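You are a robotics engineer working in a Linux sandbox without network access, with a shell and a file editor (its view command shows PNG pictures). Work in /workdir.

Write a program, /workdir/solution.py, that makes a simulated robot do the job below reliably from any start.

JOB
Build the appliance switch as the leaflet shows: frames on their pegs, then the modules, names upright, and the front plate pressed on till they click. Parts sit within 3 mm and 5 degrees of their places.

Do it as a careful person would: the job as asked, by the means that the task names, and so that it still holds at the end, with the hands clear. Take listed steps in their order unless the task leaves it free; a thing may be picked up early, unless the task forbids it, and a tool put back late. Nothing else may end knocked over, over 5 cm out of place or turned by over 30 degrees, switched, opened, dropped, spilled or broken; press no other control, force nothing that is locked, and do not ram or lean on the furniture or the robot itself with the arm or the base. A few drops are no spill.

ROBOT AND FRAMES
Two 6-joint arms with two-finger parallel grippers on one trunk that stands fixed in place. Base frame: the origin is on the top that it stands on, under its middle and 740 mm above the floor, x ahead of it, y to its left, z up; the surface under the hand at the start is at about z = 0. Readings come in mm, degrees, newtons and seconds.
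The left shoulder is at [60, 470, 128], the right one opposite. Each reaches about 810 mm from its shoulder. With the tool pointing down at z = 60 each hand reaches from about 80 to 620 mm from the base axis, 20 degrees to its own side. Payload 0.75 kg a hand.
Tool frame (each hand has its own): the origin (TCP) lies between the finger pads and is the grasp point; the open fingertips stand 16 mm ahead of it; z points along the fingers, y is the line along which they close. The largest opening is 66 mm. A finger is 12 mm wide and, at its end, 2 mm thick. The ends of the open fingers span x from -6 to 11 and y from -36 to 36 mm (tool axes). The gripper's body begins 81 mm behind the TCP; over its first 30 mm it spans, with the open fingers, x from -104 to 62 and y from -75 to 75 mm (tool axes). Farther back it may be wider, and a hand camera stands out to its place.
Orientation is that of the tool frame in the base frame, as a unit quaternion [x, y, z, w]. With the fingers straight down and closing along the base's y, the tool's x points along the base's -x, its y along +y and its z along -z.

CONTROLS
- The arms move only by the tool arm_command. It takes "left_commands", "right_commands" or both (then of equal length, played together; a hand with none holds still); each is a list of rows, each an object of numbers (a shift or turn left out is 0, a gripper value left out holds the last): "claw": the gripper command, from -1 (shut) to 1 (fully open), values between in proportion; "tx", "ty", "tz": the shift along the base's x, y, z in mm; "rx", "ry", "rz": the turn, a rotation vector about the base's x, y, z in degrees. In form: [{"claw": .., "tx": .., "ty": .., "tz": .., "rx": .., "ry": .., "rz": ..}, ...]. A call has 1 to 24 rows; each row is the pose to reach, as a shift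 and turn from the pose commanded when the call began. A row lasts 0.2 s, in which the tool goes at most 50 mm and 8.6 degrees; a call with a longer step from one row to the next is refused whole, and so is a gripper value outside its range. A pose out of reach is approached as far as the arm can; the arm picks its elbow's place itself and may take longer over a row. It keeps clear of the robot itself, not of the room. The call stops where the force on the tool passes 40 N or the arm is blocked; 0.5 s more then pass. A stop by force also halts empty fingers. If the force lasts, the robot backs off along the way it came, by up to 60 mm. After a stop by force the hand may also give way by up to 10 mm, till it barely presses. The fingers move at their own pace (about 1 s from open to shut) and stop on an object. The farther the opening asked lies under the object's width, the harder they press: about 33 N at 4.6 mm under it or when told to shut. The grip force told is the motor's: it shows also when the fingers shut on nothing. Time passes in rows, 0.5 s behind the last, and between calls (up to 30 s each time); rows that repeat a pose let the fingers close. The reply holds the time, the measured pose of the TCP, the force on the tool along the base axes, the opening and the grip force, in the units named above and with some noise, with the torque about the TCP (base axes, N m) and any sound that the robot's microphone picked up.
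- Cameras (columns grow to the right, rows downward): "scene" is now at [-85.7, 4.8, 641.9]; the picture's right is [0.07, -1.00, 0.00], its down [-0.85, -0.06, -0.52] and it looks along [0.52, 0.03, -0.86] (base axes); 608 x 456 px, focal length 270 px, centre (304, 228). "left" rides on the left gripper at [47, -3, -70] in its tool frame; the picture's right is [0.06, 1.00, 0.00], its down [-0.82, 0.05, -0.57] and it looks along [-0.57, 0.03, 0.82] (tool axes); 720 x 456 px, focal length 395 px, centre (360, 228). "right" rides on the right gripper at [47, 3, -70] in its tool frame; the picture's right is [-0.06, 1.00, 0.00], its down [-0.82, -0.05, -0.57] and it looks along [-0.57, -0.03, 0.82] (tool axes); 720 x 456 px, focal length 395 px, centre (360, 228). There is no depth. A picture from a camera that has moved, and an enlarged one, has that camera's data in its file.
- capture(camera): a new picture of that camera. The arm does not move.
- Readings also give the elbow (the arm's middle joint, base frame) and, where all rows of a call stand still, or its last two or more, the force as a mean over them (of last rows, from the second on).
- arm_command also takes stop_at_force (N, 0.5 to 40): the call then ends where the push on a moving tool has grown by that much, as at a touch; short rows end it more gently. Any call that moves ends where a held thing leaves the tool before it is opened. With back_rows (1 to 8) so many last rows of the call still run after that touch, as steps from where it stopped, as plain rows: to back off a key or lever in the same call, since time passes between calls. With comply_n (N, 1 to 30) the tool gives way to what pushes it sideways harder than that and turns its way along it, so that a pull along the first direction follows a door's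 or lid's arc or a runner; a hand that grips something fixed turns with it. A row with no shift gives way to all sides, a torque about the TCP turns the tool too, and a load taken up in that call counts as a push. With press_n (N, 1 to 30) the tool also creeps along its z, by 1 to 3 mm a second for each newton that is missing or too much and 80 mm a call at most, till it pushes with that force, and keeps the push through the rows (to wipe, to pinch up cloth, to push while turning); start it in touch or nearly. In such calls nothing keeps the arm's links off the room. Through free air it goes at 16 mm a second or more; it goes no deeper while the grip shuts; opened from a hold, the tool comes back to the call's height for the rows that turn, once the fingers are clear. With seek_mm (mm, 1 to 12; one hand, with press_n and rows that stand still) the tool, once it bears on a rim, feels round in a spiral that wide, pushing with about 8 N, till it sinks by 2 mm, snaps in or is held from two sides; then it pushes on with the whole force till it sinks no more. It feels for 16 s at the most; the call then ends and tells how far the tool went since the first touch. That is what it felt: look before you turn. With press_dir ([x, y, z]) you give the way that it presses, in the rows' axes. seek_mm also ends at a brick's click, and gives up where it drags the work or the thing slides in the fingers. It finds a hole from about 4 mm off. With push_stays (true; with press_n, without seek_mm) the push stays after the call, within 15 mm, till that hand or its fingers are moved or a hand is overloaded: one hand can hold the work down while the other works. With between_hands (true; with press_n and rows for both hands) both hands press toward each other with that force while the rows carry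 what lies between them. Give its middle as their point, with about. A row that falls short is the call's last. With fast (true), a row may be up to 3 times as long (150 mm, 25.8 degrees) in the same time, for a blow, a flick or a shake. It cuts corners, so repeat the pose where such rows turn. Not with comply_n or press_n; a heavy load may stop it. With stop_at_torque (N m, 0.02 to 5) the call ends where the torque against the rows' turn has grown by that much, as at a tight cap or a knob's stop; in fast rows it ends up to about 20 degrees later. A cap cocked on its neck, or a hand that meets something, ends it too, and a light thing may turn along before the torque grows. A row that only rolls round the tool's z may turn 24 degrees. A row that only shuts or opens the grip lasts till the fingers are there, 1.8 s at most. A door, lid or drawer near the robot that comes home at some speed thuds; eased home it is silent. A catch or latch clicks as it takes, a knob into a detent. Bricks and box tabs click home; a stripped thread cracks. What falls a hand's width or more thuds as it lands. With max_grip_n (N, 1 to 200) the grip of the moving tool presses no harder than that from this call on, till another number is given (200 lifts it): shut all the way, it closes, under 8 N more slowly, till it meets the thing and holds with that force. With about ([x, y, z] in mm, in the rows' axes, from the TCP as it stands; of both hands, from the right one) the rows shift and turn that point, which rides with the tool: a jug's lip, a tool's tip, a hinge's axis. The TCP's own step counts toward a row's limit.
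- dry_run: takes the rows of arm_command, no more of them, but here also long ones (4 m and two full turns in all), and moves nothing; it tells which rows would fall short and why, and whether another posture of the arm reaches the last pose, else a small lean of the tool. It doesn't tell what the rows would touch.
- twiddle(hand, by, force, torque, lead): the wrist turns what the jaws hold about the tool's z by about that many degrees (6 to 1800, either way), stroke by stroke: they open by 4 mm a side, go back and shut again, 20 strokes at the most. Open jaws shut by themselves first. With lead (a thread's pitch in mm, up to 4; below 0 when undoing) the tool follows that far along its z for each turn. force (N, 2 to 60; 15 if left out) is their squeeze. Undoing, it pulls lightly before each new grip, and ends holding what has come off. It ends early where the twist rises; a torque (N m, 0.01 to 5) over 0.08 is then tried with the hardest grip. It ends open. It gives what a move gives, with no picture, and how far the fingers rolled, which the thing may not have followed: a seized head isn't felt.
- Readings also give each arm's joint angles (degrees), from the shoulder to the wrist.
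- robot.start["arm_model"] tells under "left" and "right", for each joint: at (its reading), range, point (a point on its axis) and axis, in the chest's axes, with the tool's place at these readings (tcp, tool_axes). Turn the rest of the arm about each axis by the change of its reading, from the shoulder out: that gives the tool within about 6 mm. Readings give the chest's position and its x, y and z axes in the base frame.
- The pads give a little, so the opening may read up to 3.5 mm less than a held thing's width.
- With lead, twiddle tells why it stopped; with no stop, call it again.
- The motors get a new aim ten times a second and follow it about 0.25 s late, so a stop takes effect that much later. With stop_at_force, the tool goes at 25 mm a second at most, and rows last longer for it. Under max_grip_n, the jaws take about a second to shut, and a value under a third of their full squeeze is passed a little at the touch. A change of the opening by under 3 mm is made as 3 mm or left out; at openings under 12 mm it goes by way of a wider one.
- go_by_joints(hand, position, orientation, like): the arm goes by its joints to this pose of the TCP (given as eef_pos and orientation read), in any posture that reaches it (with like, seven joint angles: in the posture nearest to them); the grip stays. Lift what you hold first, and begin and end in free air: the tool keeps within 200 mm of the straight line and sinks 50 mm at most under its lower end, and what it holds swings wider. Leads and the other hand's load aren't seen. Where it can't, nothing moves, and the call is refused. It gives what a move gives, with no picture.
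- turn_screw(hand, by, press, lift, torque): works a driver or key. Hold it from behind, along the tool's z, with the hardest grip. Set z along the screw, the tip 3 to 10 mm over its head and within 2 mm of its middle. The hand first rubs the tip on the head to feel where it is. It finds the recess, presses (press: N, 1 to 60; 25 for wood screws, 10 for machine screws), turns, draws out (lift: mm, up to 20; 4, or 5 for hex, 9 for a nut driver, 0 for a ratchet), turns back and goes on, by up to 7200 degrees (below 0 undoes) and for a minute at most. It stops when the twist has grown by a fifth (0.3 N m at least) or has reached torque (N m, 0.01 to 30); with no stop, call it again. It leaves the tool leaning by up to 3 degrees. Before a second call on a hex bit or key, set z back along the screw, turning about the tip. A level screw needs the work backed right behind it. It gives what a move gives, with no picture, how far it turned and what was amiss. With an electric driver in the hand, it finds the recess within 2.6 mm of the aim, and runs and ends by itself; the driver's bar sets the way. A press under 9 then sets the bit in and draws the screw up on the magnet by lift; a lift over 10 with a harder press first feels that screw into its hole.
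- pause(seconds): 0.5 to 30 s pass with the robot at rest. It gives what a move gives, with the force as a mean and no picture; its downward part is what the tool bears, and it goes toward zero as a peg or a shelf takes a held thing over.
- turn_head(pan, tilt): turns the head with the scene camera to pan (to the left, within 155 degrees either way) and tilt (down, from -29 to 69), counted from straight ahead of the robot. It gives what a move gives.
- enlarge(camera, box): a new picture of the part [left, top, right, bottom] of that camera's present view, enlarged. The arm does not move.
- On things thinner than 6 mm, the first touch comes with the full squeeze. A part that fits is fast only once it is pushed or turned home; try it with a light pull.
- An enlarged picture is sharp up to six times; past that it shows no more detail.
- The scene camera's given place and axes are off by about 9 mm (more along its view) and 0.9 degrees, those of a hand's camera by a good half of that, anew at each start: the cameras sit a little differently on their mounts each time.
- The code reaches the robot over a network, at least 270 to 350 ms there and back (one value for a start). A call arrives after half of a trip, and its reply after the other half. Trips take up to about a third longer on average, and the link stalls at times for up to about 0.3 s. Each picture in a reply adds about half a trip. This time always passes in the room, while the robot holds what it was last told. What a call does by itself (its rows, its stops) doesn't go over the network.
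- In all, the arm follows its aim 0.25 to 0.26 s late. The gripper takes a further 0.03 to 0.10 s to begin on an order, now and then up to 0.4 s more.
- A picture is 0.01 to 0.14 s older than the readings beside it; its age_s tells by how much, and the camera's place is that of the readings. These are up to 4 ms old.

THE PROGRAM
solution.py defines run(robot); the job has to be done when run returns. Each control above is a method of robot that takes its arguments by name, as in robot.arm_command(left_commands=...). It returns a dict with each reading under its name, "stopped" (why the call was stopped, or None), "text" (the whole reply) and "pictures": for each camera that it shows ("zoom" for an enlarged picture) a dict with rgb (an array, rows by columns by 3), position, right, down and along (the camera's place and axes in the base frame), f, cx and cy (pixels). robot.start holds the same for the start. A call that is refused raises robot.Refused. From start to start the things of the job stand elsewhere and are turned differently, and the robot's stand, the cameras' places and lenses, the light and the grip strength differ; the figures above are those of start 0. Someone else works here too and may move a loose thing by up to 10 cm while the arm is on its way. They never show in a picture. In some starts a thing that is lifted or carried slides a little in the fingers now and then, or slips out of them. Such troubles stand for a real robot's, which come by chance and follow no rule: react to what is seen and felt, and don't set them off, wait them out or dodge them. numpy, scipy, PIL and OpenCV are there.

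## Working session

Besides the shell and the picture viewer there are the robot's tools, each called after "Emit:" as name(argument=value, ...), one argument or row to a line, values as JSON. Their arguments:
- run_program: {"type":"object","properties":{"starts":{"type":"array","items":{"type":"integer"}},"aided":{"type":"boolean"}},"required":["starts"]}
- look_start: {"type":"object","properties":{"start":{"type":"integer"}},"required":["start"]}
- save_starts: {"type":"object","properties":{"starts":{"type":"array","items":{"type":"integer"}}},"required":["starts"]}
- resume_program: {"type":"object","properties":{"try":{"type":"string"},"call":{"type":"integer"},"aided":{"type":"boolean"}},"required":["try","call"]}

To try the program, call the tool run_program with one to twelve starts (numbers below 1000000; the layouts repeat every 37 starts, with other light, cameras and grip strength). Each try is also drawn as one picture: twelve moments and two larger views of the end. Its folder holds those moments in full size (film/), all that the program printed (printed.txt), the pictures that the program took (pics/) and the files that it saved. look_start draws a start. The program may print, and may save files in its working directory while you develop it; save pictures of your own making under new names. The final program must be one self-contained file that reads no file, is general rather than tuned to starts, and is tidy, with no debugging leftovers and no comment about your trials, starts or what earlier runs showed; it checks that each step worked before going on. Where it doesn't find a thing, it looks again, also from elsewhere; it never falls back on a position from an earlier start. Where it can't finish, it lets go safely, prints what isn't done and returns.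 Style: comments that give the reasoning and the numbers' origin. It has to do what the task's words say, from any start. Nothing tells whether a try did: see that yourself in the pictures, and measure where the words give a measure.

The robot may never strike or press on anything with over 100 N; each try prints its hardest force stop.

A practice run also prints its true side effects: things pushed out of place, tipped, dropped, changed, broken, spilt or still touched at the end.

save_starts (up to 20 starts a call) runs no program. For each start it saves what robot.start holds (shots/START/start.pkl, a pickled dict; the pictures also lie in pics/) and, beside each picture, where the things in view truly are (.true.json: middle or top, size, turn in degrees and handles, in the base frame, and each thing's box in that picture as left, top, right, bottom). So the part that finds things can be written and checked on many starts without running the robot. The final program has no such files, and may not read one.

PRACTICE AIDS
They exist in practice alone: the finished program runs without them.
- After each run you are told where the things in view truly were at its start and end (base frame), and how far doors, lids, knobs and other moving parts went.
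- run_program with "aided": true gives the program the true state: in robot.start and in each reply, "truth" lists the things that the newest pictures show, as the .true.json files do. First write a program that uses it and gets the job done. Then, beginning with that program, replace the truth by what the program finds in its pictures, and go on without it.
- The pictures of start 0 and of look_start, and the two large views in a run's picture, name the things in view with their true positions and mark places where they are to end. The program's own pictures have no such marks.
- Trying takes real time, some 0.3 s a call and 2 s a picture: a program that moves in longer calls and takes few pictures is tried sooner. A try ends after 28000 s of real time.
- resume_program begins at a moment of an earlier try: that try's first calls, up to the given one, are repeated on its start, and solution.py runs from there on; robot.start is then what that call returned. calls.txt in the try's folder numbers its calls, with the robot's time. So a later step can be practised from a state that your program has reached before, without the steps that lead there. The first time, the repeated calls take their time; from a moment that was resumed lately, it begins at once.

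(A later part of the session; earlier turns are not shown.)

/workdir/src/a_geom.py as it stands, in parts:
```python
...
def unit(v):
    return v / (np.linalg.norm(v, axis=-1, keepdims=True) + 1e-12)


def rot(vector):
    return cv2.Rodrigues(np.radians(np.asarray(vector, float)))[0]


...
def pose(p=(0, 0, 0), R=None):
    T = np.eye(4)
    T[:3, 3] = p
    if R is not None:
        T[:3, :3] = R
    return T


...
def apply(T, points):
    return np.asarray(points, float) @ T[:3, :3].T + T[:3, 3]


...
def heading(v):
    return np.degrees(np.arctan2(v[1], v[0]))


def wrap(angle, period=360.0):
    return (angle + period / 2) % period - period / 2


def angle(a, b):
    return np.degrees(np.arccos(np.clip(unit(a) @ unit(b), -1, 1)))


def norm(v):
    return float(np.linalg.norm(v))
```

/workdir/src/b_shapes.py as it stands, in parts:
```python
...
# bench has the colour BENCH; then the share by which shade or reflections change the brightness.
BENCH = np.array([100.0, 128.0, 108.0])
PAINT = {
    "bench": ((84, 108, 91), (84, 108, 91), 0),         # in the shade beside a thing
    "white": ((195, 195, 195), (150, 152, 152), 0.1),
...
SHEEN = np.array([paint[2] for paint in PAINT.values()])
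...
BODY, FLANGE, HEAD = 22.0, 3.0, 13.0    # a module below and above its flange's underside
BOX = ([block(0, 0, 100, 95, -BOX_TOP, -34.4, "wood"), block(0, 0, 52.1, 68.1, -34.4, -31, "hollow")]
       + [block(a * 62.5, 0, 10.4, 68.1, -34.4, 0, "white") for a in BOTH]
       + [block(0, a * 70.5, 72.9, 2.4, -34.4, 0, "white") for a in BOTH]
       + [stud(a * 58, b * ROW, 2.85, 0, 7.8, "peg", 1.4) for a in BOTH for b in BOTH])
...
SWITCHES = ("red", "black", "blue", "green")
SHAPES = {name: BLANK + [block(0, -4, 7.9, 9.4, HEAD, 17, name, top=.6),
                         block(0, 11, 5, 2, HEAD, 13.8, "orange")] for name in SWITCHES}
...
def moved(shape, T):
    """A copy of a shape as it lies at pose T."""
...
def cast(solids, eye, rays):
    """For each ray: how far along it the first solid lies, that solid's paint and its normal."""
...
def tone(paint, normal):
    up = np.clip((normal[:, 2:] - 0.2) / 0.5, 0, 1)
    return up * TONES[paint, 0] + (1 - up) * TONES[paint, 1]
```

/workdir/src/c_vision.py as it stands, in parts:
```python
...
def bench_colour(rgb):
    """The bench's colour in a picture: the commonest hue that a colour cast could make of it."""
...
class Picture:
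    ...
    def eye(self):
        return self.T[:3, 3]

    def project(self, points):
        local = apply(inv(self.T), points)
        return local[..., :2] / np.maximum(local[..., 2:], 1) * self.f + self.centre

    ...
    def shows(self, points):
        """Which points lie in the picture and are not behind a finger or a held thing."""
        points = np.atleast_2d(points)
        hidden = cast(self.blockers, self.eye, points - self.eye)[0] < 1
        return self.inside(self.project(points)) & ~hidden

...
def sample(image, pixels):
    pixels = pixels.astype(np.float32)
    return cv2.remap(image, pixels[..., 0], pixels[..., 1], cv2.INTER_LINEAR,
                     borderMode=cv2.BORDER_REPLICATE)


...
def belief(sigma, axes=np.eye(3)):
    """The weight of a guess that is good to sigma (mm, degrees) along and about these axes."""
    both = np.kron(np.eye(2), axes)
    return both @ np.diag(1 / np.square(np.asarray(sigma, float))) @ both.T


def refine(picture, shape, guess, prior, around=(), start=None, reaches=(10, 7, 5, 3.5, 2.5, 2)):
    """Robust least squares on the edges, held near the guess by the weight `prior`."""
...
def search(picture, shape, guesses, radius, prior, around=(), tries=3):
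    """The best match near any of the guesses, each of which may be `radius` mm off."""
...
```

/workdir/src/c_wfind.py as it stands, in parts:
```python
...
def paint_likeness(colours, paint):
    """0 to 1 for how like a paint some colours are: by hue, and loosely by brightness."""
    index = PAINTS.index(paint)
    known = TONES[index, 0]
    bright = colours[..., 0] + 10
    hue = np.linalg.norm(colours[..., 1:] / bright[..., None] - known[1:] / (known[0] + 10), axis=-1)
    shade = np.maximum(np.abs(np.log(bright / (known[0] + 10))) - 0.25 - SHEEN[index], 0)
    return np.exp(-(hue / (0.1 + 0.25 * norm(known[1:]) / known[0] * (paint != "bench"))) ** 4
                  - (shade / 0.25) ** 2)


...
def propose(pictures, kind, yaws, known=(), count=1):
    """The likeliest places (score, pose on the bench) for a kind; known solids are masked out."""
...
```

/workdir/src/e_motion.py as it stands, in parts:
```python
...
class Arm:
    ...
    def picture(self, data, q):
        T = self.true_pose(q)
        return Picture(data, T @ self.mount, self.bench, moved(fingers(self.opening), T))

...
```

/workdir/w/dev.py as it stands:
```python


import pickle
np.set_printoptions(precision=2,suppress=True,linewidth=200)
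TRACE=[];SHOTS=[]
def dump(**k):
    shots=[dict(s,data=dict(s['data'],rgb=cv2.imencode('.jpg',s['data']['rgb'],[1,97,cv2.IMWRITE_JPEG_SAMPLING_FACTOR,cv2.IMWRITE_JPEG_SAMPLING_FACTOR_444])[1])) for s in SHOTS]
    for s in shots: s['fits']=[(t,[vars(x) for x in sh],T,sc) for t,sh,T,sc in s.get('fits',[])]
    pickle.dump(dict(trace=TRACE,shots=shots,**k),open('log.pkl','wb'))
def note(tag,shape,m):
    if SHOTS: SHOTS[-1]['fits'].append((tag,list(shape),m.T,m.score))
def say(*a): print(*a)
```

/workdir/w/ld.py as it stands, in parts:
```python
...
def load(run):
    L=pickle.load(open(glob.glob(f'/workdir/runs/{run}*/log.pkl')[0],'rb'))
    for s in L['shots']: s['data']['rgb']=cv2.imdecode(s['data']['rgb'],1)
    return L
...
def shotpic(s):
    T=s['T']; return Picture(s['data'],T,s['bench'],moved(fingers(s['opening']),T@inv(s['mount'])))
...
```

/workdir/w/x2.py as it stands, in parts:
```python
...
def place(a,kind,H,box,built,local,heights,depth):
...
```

View /workdir/w/a.png

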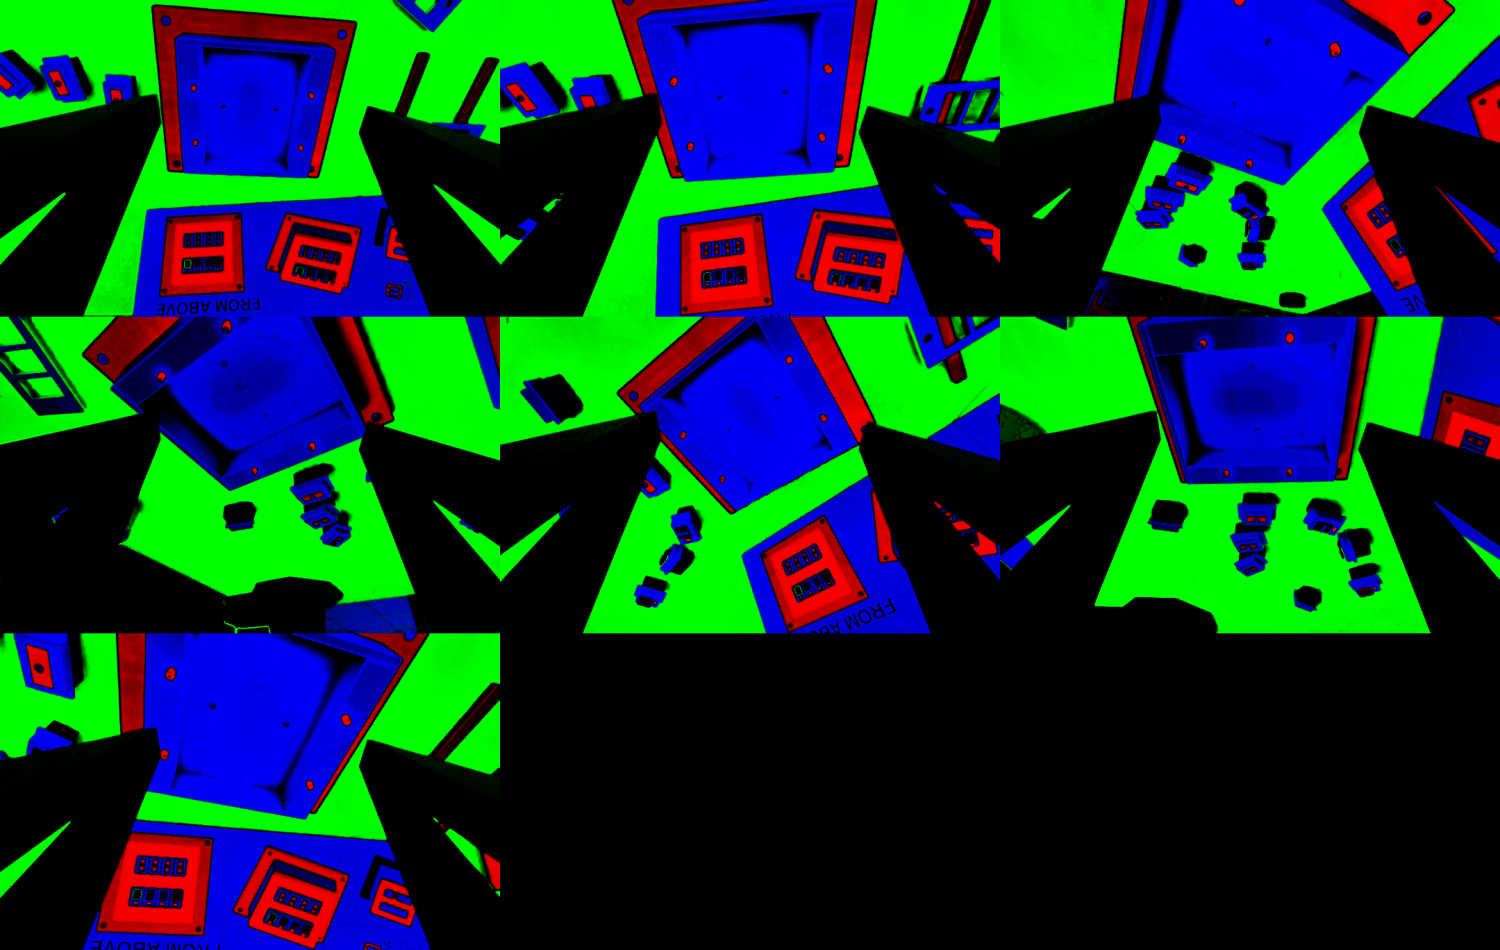

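```bash
cd /workdir && python - <<'E'
s=open('src/b_shapes.py').read()
s=s.replace("BENCH = np.array([100.0, 128.0, 108.0])","BENCH = np.array([106.0, 128.0, 109.0])").replace('((84, 108, 91), (84, 108, 91), 0)','((89, 108, 92), (89, 108, 92), 0)')
open('src/b_shapes.py','w').write(s)
s=open('src/c_wfind.py').read()
s=s.replace('''    shade = np.maximum(np.abs(np.log(bright / (known[0] + 10))) - 0.25 - SHEEN[index], 0)
''','''    shade = np.maximum(np.abs(np.log(bright / (known[0] + 10)) - 0.12) - 0.35 - SHEEN[index], 0)
''')
s+='''

def resting(shape, R, place, floor=0.0):
    """The pose of a shape that is turned by R and lies with its middle over a place."""
    corners = np.vstack([solid.corners for solid in shape]) @ R.T
    middle = (corners.min(0) + corners.max(0)) / 2
    return pose((*(place[:2] - middle[:2]), floor - corners[:, 2].min()), R)


# How a module can rest, and after what turn that looks the same again: upright; on a long side,
# borne by the flange and the foot; on a short side likewise, or by the flange and the head.
RESTS = ((np.eye(3), 180), (rot(Y * 84.3), 360), (rot(X * 77.3), 360), (rot(X * 123), 360),
         (rot(X * 180), 180))


def identify(picture, T):
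    """Which module has its blank shape at T, and which way round, by the colours of its face."""
    points = apply(T, np.c_[np.mgrid[-9:10, -14:15].reshape(2, -1).T, np.full(19 * 29, HEAD + 2)])
    points = points[picture.shows(points)]
    if len(points) < 350 or angle(T[:3, 2], picture.eye - T[:3, 3]) > 60:
        return "module", T
    colours = sample(picture.sharp, picture.project(points)[None])[0]
    hues = colours / (colours[:, :1] + 60) * (0, 1, 1) + np.log(colours[:, :1] + 60) * (0.5, 0, 0)
    options = [(kind, T @ pose(R=rot(Z * turn))) for kind in SWITCHES for turn in (0, 180)]
    misfits = []
    for kind, turned in options + [("fuse", T)]:
        known = tone(*cast(moved(SHAPES[kind], turned), picture.eye, points - picture.eye)[1:])
        known = known / (known[:, :1] + 60) * (0, 1, 1) + np.log(known[:, :1] + 60) * (0.5, 0, 0)
        misfits.append(np.minimum(np.linalg.norm(hues - known, axis=1), 0.5).mean())
    best, second = np.sort(misfits)[:2]
    IDS.append((best, second))  #DEV
    return (options + [("fuse", T)])[np.argmin(misfits)] if best < 0.87 * second else ("module", T)


def recognise(picture, family, place, around):
    """A part of this family near a proposed place, as its kind and its match."""
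    shape, R = SHAPES[family], place[:3, :3]
    if family == "module":
        groups = [[resting(shape, rot(Z * yaw) @ rest, place[:3, 3]) for yaw in range(0, period, 20)]
                  for rest, period in RESTS[:2]]
        prior = belief((8, 8, 3, 2, 2, 15))
    else:
        turns = (-8, 0, 8) + ((82, 90, 98) if family == "plate" else ())
        groups = [[pose(place[:3, 3] + Z * 2, rot(Z * turn) @ R) for turn in turns]]
        prior = belief((8, 8, 5, 4, 4, 8))
    match = max((search(picture, shape, guesses, 12, prior, around) for guesses in groups),
                key=lambda match: match.score)
    kind = family
    if family == "module" and match.score > 0.3:
        kind, T = identify(picture, match.T)
        match = refine(picture, SHAPES[kind], T, prior, around, reaches=(3.5, 2.5, 2))
    return kind, match
'''
open('src/c_wfind.py','w').write(s)
E
echo "IDS=[]" >> w/dev.py; echo "IDS=[]" >> w/ld.py
cat >> w/ld.py <<'E'
def truth(s):
    out={}
    for f in glob.glob(f'/workdir/shots/{s%37}/pics/*.true.json'):
        for t in json.load(open(f))['things']: out[t['name'],tuple(t['centre'])]=t
    return list(out.values())
def middle(shape,T):
    c=np.vstack([s.corners for s in shape]); return apply(T,(c.min(0)+c.max(0))/2)
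E
cat > w/t16.py <<'E'
exec(open('/workdir/w/ld.py').read())
for st in eval(sys.argv[1]):
    L=load(f'013_start{st}/'[:-1]); S=L['shots'][-12:]; tr=truth(st)
    for h in('left','right'):
        b=np.median([bench_colour(s['data']['rgb']) for s in L['shots'] if s['name']==h],0)
        for s in S:
            if s['name']==h: s['bench']=b
    ps=[shotpic(s) for s in S]; known=moved(BOX,L['box']); t0=time.time()
    sc,leaf=propose(ps,'leaflet',np.arange(-120,-59,2),known)[0]; t=[t for t in tr if 'leaflet' in t['name']][0]
    print('START',st,'leaf',round(sc,2),apply(leaf,(0,96,0))[:2]-t['centre'][:2],round(heading(leaf[:3,0])-t['yaw']),round(time.time()-t0,1))
    known+=moved(SHAPES['leaflet'],leaf)
    for fam,yaws,n in(('plate',np.arange(0,90,7.5),2),('frame',np.arange(0,180,10),4),('module',[0],11)):
        new=[]
        for sc,T in propose(ps,fam,yaws,known,n):
            corners=apply(T,np.mgrid[-1:2,-1:2,1:2].reshape(3,-1).T*dict(plate=(70,70,15),frame=(66,26,10),module=(25,25,25))[fam])
            p=max(ps,key=lambda p:p.shows(corners).mean()+0.5*unit(p.eye-T[:3,3])[2])
            IDS[:]=[]; kind,m=recognise(p,fam,T,known); c=middle(SHAPES[kind],m.T); t=min(tr,key=lambda t:norm(t['centre']-c))
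            print('  ',fam,round(sc,2),'vis',round(p.shows(corners).mean(),1),kind,round(m.score,2),m.points,'|',t['name'],c-t['centre'],round(wrap(heading(m.T[:3,0])-t['yaw'])),round(angle(m.T[:3,2],Z)),t['tilt'],np.round(IDS,2).ravel())
            if m.score>.45 and sc>.4: new+=moved(SHAPES[kind],m.T)
        known+=new
    print('time',round(time.time()-t0,1))
E
python w/t16.py "[1,4,5]"
```

```text
numpy/_core/fromnumeric.py:3860: RuntimeWarning: Mean of empty slice.
  return _methods._mean(a, axis=axis, dtype=dtype,
numpy/_core/_methods.py:144: RuntimeWarning: invalid value encountered in scalar divide
  ret = ret.dtype.type(ret / rcount)
Traceback (most recent call last):
  File "/workdir/w/t16.py", line 8, in <module>
    ps=[shotpic(s) for s in S]; known=moved(BOX,L['box']); t0=time.time()
                                      ~~~~~^^^^^^^^^^^^^^
  File "/workdir/src/b_shapes.py", line 134, in moved
    twin.corners, twin.centre = apply(T, solid.corners), apply(T, solid.centre)
                                ~~~~~^^^^^^^^^^^^^^^^^^
  File "/workdir/src/a_geom.py", line 40, in apply
    return np.asarray(points, float) @ T[:3, :3].T + T[:3, 3]
                                       ~^^^^^^^^
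TypeError: 'NoneType' object is not subscriptable
```

```bash
cd /workdir && sed -i "s#glob.glob(f'/workdir/runs/{run}\*/log.pkl')\[0\]#sorted(glob.glob(f'/workdir/runs/{run}*/log.pkl'),key=len)[0]#" w/ld.py && python w/t16.py "[1,4,5]"
```

```text
START 1 leaf 0.9 [ 4.94 -0.35] 0 1.9
   plate 0.93 vis 0.9 plate 0.75 294 | brass front plate [ 1.05 -0.94 -0.77] 180 0 0 []
   plate 0.66 vis 1.0 plate 0.4 283 | brass front plate [60.99  6.   -0.87] 180 0 0 []
   frame 0.82 vis 1.0 frame 0.86 315 | grid frame [ 1.23  0.95 -0.53] 180 1 0 []
   frame 0.76 vis 1.0 frame 0.91 332 | grid frame [ 0.19 -0.13  0.54] -180 0 0 []
   frame 0.59 vis 0.9 frame 0.56 337 | grid frame [  1.55 -23.28  -4.87] 180 5 0 []
   frame 0.58 vis 0.9 frame 0.55 330 | grid frame [ 2.72 26.76 -3.12] 180 5 0 []
   module 0.77 vis 1.0 module 0.8 85 | blue switch module [2.76 1.1  3.85] -176 84 84 []
   module 0.75 vis 1.0 fuse 0.92 82 | fuse module [0.94 1.87 5.25] -180 0 0 [0.1  0.32]
   module 0.72 vis 0.8 module 0.94 45 | fuse module [-0.02  0.02  2.13] 173 83 84 []
   module 0.72 vis 1.0 module 0.82 61 | red switch module [-0.22  2.13  1.95] -180 1 0 [0.26 0.3 ]
   module 0.68 vis 1.0 module 0.77 97 | fuse module [0.32 2.37 0.26] -174 84 84 []
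   module 0.66 vis 1.0 green 0.77 93 | green switch module [ 0.16  1.17 -0.85] -1 1 0 [0.27 0.34]
   module 0.64 vis 1.0 module 0.89 63 | black switch module [ 1.29 -1.56 -0.56] 172 83 84 []
   module 0.62 vis 0.8 module 0.91 52 | fuse module [ 0.15 -1.3   2.81] 180 1 0 []
   module 0.5 vis 1.0 fuse 0.52 83 | fuse module [6.36 2.62 7.63] -180 1 0 [0.17 0.31]
   module 0.5 vis 1.0 black 0.24 128 | grid frame [-15.43 -62.76  15.74] 89 5 0 [0.26 0.31]
   module 0.5 vis 1.0 module 0.22 49 | brass front plate [ 65.51 -53.66   4.34] -172 84 0 []
time 10.2
START 4 leaf 0.92 [-0.23  3.7 ] -1 2.3
   plate 0.92 vis 0.9 plate 0.76 390 | brass front plate [-4.08  0.57  1.5 ] -180 1 0 []
   plate 0.66 vis 1.0 plate 0.34 343 | brass front plate [-23.02 -56.05   0.24] -180 0 0 []
   frame 0.87 vis 1.0 frame 0.94 369 | grid frame [-2.88 -1.85 -1.49] -179 0 0 []
   frame 0.71 vis 1.0 frame 0.87 368 | grid frame [-2.02 -0.25 -1.76] -179 6 7 []
   frame 0.63 vis 1.0 frame 0.59 363 | grid frame [ -2.34 -27.41  -0.15] -179 1 0 []
   frame 0.57 vis 1.0 frame 0.59 368 | grid frame [-3.57 23.18 -1.36] -179 0 0 []
   module 0.67 vis 1.0 blue 0.8 145 | blue switch module [-0.3   1.07  1.86] 0 1 0 [0.25 0.34]
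   module 0.67 vis 0.8 black 0.84 110 | black switch module [-1.19  0.15  0.9 ] 0 1 0 [0.17 0.31]
   module 0.65 vis 1.0 fuse 0.3 98 | blue switch module [153.3   90.09  -0.96] -137 4 0 [0.27 0.32]
   module 0.65 vis 1.0 fuse 0.86 135 | fuse module [ 0.98 -0.18  4.43] -179 0 0 [0.11 0.36]
   module 0.65 vis 1.0 green 0.84 149 | green switch module [-1.1  -0.63  2.1 ] 0 1 0 [0.17 0.33]
   module 0.64 vis 0.7 module 0.91 54 | fuse module [-1.54 -2.43  2.83] -174 84 84 []
   module 0.63 vis 1.0 fuse 0.84 145 | fuse module [-0.28 -2.    3.71] -180 0 0 [0.09 0.36]
   module 0.62 vis 1.0 red 0.85 104 | red switch module [0.23 0.58 1.71] 1 0 0 [0.24 0.32]
   module 0.62 vis 0.6 module 0.1 61 | blue switch module [ -96.25 -280.76   -0.61] 130 0 0 []
   module 0.61 vis 0.7 fuse 0.87 114 | fuse module [-0.07 -1.71  3.05] -179 0 0 [0.09 0.37]
   module 0.58 vis 1.0 fuse 0.33 99 | blue switch module [120.61  87.6   -2.17] -138 7 0 [0.26 0.33]
time 11.8
START 5 leaf 0.91 [-7.53 -1.03] 1 2.6
   plate 0.88 vis 1.0 plate 0.73 455 | brass front plate [-9.13  1.2   0.39] 0 0 0 []
   plate 0.63 vis 1.0 plate 0.4 329 | brass front plate [-33.43  57.86   1.34] 0 0 0 []
   frame 0.84 vis 1.0 frame 0.89 380 | grid frame [-11.51  -0.06  -0.31] -179 1 0 []
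   frame 0.84 vis 0.8 frame 0.83 227 | grid frame [-11.05   0.96  -2.14] -179 2 0 []
   frame 0.58 vis 1.0 frame 0.24 344 | grid frame [ 34.31 -21.63  -7.79] 91 4 0 []
   frame 0.58 vis 1.0 frame 0.49 247 | grid frame [-10.75 -23.31  -1.26] -179 1 0 []
   module 0.68 vis 1.0 module 0.84 63 | fuse module [-7.38 -0.37  2.5 ] -171 82 84 []
   module 0.65 vis 1.0 fuse 0.84 151 | fuse module [-6.62 -2.15  4.44] -180 2 0 [0.11 0.35]
   module 0.64 vis 1.0 blue 0.77 132 | blue switch module [-7.71  2.06  2.27] 1 1 0 [0.27 0.33]
   module 0.64 vis 1.0 black 0.84 94 | black switch module [-10.46  -0.48   3.63] 0 1 0 [0.19 0.29]
   module 0.63 vis 0.8 fuse 0.85 115 | fuse module [-8.79 -1.49  1.5 ] -179 1 0 [0.15 0.37]
   module 0.61 vis 1.0 red 0.82 161 | red switch module [-7.56  1.88  4.2 ] 1 1 0 [0.25 0.31]
   module 0.61 vis 0.7 fuse 0.87 125 | fuse module [-8.68 -3.81  3.96] -179 1 0 [0.1  0.37]
   module 0.61 vis 1.0 green 0.89 144 | green switch module [-8.53  0.51  5.27] 1 1 0 [0.19 0.31]
   module 0.56 vis 1.0 module 0.13 52 | brass front plate [378.67  28.14   5.  ] 153 84 0 []
   module 0.54 vis 1.0 module 0.13 53 | brass front plate [373.88  58.99  10.36] 154 0 0 []
   module 0.54 vis 1.0 module 0.14 55 | brass front plate [381.66   2.11   5.27] 162 84 0 []
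time 11.9
```

```bash
cd /workdir; ls; ls src w runs; wc -l src/*.py; cat w/mk.sh; cat src/a_geom.py src/b_shapes.py
```

```text
pics
runs
shots
solution.py
src
start0
w
runs:
004_start0
005_start1
006_start1
007_start0
008_start0
009_start0
009_start2
009_start3
010_start0
011_start0
012_start0
013_start1
013_start14
013_start28
013_start30
013_start34
013_start4
013_start5
013_start9

src:
a_geom.py
b_shapes.py
c_vision.py
c_wfind.py
d_arm.py
e_motion.py
f_scene.py

w:
E.pkl
a.png
b.png
dev.py
explib.py
fing.py
fk0.py
kin.py
ld.py
leaf.py
m0.png
m1.png
m2.png
m3.png
mk.sh
obs7.pkl
shape1.py
shape2.py
shape2b.py
shape3.py
show.py
sid.py
st11.py
state.pkl
t1.py
t10.py
t11.py
t12.py
t13.py
t14.py
t15.py
t16.py
t2.py
t3.py
t4.py
t5.py
t6.py
t7.py
t8.py
t9.py
vis0.py
x1.py
x2.py
x3.py
x4.py
x5.py
x6.py
xlib.py
   70 src/a_geom.py
  163 src/b_shapes.py
  262 src/c_vision.py
  123 src/c_wfind.py
  101 src/d_arm.py
  208 src/e_motion.py
   91 src/f_scene.py
 1018 total
#!/bin/bash
# usage: mk.sh experiment.py  -> solution.py = src + dev helpers + experiment
cd /workdir; cat src/[a-y]_*.py w/dev.py "$@" > solution.py
import copy

import cv2
import numpy as np
from scipy.optimize import least_squares
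from scipy.spatial.transform import Rotation

# ---------------------------------------------------------------------------------------------
# Poses. A pose is a 4 x 4 matrix; lengths are in mm and angles in degrees.
# ---------------------------------------------------------------------------------------------

X, Y, Z = np.eye(3)


def unit(v):
    return v / (np.linalg.norm(v, axis=-1, keepdims=True) + 1e-12)


def rot(vector):
    return cv2.Rodrigues(np.radians(np.asarray(vector, float)))[0]


def rotvec(R):
    return Rotation.from_matrix(R).as_rotvec(degrees=True)


def pose(p=(0, 0, 0), R=None):
    T = np.eye(4)
    T[:3, 3] = p
    if R is not None:
        T[:3, :3] = R
    return T


def inv(T):
    return pose(-T[:3, :3].T @ T[:3, 3], T[:3, :3].T)


def apply(T, points):
    return np.asarray(points, float) @ T[:3, :3].T + T[:3, 3]


def nudge(T, step):
    """T shifted by step[:3] and turned about its origin by step[3:], both in the outer axes."""
    return pose(T[:3, 3] + step[:3], rot(step[3:]) @ T[:3, :3])


def gap(A, B):
    """The step that nudges B onto A."""
    return np.r_[A[:3, 3] - B[:3, 3], rotvec(A[:3, :3] @ B[:3, :3].T)]


def shifted(T, shift):
    return pose(T[:3, 3] + shift, T[:3, :3])


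def heading(v):
    return np.degrees(np.arctan2(v[1], v[0]))


def wrap(angle, period=360.0):
    return (angle + period / 2) % period - period / 2


def angle(a, b):
    return np.degrees(np.arccos(np.clip(unit(a) @ unit(b), -1, 1)))


def norm(v):
    return float(np.linalg.norm(v))


# ---------------------------------------------------------------------------------------------
# Shapes. Each thing is a list of convex solids, with sizes measured from close pictures. A thing's
# x runs along a row of windows (to the robot's right once built), y away from the robot, z up.
# ---------------------------------------------------------------------------------------------

def opponent(rgb):
    """Brightness and two colour differences; colour counts double, as shading leaves it alone."""
    mix = np.array([[.58, .58, .58], [1.41, -1.41, 0], [.82, .82, -1.63]], np.float32)
    return np.asarray(rgb, np.float32) @ mix.T


# RGB of faces that look up and of those that look sideways, once a picture is scaled so that the
# bench has the colour BENCH; then the share by which shade or reflections change the brightness.
BENCH = np.array([106.0, 128.0, 109.0])
PAINT = {
    "bench": ((89, 108, 92), (89, 108, 92), 0),         # in the shade beside a thing
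    "white": ((195, 195, 195), (150, 152, 152), 0.1),
    "hollow": ((135, 135, 135), (125, 125, 127), 0.25),
    "black": ((52, 52, 58), (36, 38, 40), 0),
    "red": ((165, 45, 45), (135, 35, 35), 0),
    "green": ((62, 138, 66), (48, 112, 52), 0),
    "blue": ((48, 84, 168), (36, 66, 135), 0),
    "brown": ((150, 112, 76), (115, 85, 58), 0),
    "orange": ((205, 120, 40), (165, 95, 32), 0),
    "steel": ((150, 153, 159), (72, 82, 81), 0.45),
    "brass": ((155, 122, 48), (66, 64, 24), 0.4),
    "peg": ((140, 112, 45), (125, 100, 42), 0.3),
    "wood": ((142, 110, 64), (105, 82, 48), 0),
    "card": ((185, 188, 172), (185, 188, 172), 0.1),
    "finger": ((38, 38, 38), (38, 38, 38), 0),
}
PAINTS = list(PAINT)
TONES = opponent([paint[:2] for paint in PAINT.values()])
SHEEN = np.array([paint[2] for paint in PAINT.values()])


class Solid:
    """A convex solid through a stack of rings that each have the same number of corners."""

    def __init__(self, rings, paint, smooth=False):
        rings = np.array(rings, float)
        k, n = rings.shape[:2]
        self.corners = v = rings.reshape(-1, 3)
        self.paint, self.smooth = PAINTS.index(paint), smooth
        self.centre = v.mean(0)
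        self.radius = np.linalg.norm(v - self.centre, axis=1).max()
        faces = [list(range(n)), list(range((k - 1) * n, k * n))]
        faces += [[r * n + i, r * n + (i + 1) % n, (r + 1) * n + (i + 1) % n, (r + 1) * n + i]
                  for r in range(k - 1) for i in range(n)]
        normals = np.array([unit(np.cross(v[f[2]] - v[f[0]], v[f[-1]] - v[f[1]])) for f in faces])
        middles = np.array([v[f].mean(0) for f in faces])
        self.normals = normals * np.sign(((middles - self.centre) * normals).sum(1))[:, None]
        self.offsets = (self.normals * middles).sum(1)
        beside = {}
        for j, face in enumerate(faces):
            for ends in zip(face, face[1:] + face[:1]):
                beside.setdefault(tuple(sorted(ends)), []).append(j)
        self.edges, self.edge_faces = np.array(list(beside)), np.array(list(beside.values()))


def block(x, y, hx, hy, z0, z1, paint, top=0.0, foot=0.0):
    """A cuboid round (x, y) with half sizes hx, hy, chamfered at its top and foot."""
    levels = [(z0, foot), (z0 + foot, 0)] if foot else [(z0, 0)]
    levels += [(z1 - top, 0), (z1, top)] if top else [(z1, 0)]
    signs = ((-1, -1), (1, -1), (1, 1), (-1, 1))
    return Solid([[(x + a * (hx - c), y + b * (hy - c), z) for a, b in signs] for z, c in levels],
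                 paint)


def stud(x, y, r, z0, z1, paint, top=0.0):
    levels = [(z0, 0), (z1 - top, 0), (z1, top)] if top else [(z0, 0), (z1, 0)]
    turn = np.arange(12) * np.pi / 6
    return Solid([[(x + (r - c) * np.cos(a), y + (r - c) * np.sin(a), z) for a in turn]
                  for z, c in levels], paint, smooth=True)


BOTH = (-1, 1)
ROW, PITCH = 30.0, 25.0     # the rows lie at y = +-ROW, a row's windows PITCH apart
BOX_TOP = 46.0              # the box's rim above the bench; the box's origin is in this plane
FRAME_TOP, PLATE_TOP = 8.0, 15.0
BODY, FLANGE, HEAD = 22.0, 3.0, 13.0    # a module below and above its flange's underside

BOX = ([block(0, 0, 100, 95, -BOX_TOP, -34.4, "wood"), block(0, 0, 52.1, 68.1, -34.4, -31, "hollow")]
       + [block(a * 62.5, 0, 10.4, 68.1, -34.4, 0, "white") for a in BOTH]
       + [block(0, a * 70.5, 72.9, 2.4, -34.4, 0, "white") for a in BOTH]
       + [stud(a * 58, b * ROW, 2.85, 0, 7.8, "peg", 1.4) for a in BOTH for b in BOTH])

FRAME = ([block(0, a * 22.25, 66, 3.75, 0, FRAME_TOP, "steel") for a in BOTH]
         + [block(a * 57.05, 0, 8.95, 18.5, 0, FRAME_TOP, "steel") for a in BOTH]
         + [block(i * PITCH, 0, 1.9, 18.5, 0, FRAME_TOP, "steel") for i in (-1, 0, 1)]
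         + [stud(a * 58, 0, 3.65, FRAME_TOP, FRAME_TOP + .02, "black") for a in BOTH])

PLATE = ([block(0, a * 60.3, 73, 12.7, 12, PLATE_TOP, "brass") for a in BOTH]
         + [block(a * 61.67, 0, 11.33, 47.6, 12, PLATE_TOP, "brass") for a in BOTH]
         + [block(0, 0, 50.34, 12.4, 12, PLATE_TOP, "brass")]
         + [block(a * 72, 0, 1, 73, 0, 12, "brass") for a in BOTH]
         + [block(0, a * 72, 71, 1, 0, 12, "brass") for a in BOTH])

BLANK = [block(0, 0, 10.1, 18, -BODY, 0, "black", foot=2),
         block(0, 0, 12.1, 22.5, 0, FLANGE, "white"),
         block(0, 0, 12.1, 17, FLANGE, HEAD, "white", top=1.5)]

# The leaflet's far row from left to right; a name is upright when the orange lamp is at +y.
SWITCHES = ("red", "black", "blue", "green")
SHAPES = {name: BLANK + [block(0, -4, 7.9, 9.4, HEAD, 17, name, top=.6),
                         block(0, 11, 5, 2, HEAD, 13.8, "orange")] for name in SWITCHES}
SHAPES.update(fuse=BLANK + [block(0, 0, 6, 12.5, HEAD, 14.3, "brown"),
                            stud(0, 0, 2.25, 14.3, 14.8, "white")],
              module=BLANK, box=BOX, frame=FRAME, plate=PLATE)

# The leaflet is a 420 x 300 mm card that leans back by 62 degrees from its foot, with a prop behind.
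SHAPES["leaflet"] = [Solid([[(x, 0, 0), (x, 6, 0), (x, 145, 262), (x, 141, 265)]
                            for x in (-210, 210)], "white")]


def fingers(opening):
    """The fingers in the tool's axes; fitted to their outline in the hand cameras."""
    def ring(side, z):
        back = (16 - z) / 36
        near, far = opening / 2 + 3.44 * back, opening / 2 + 2.07 + 14.87 * back
        front, rear = 8.87 + 7.44 * back, -0.93 - 12.84 * back
        return [(rear, side * near, z), (front, side * near, z),
                (front, side * far, z), (rear, side * far, z)]
    return [Solid([ring(side, -48), ring(side, 16)], "finger") for side in BOTH]


def moved(shape, T):
    """A copy of a shape as it lies at pose T."""
    out = []
    for solid in shape:
        twin = copy.copy(solid)
        twin.corners, twin.centre = apply(T, solid.corners), apply(T, solid.centre)
        twin.normals = solid.normals @ T[:3, :3].T
        twin.offsets = solid.offsets + twin.normals @ T[:3, 3]
        out.append(twin)
    return out


def cast(solids, eye, rays):
    """For each ray: how far along it the first solid lies, that solid's paint and its normal."""
    depth, paint = np.full(len(rays), 1e5), np.zeros(len(rays), int)
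    normal = np.tile(Z, (len(rays), 1))
    ways = unit(rays)
    for solid in solids:
        to = solid.centre - eye
        near = np.flatnonzero(to @ to - (ways @ to) ** 2 < solid.radius ** 2)
        if not len(near):
            continue
        slope = rays[near] @ solid.normals.T + 1e-9
        t = (solid.offsets - solid.normals @ eye) / slope
        entries = np.where(slope < 0, t, -np.inf)
        enter, leave = entries.max(1), np.where(slope > 0, t, np.inf).min(1)
        hit = (enter < leave) & (enter > 0) & (enter < depth[near])
        i = near[hit]
        depth[i], paint[i], normal[i] = enter[hit], solid.paint, solid.normals[entries[hit].argmax(1)]
    return depth, paint, normal


def tone(paint, normal):
    up = np.clip((normal[:, 2:] - 0.2) / 0.5, 0, 1)
    return up * TONES[paint, 0] + (1 - up) * TONES[paint, 1]
```

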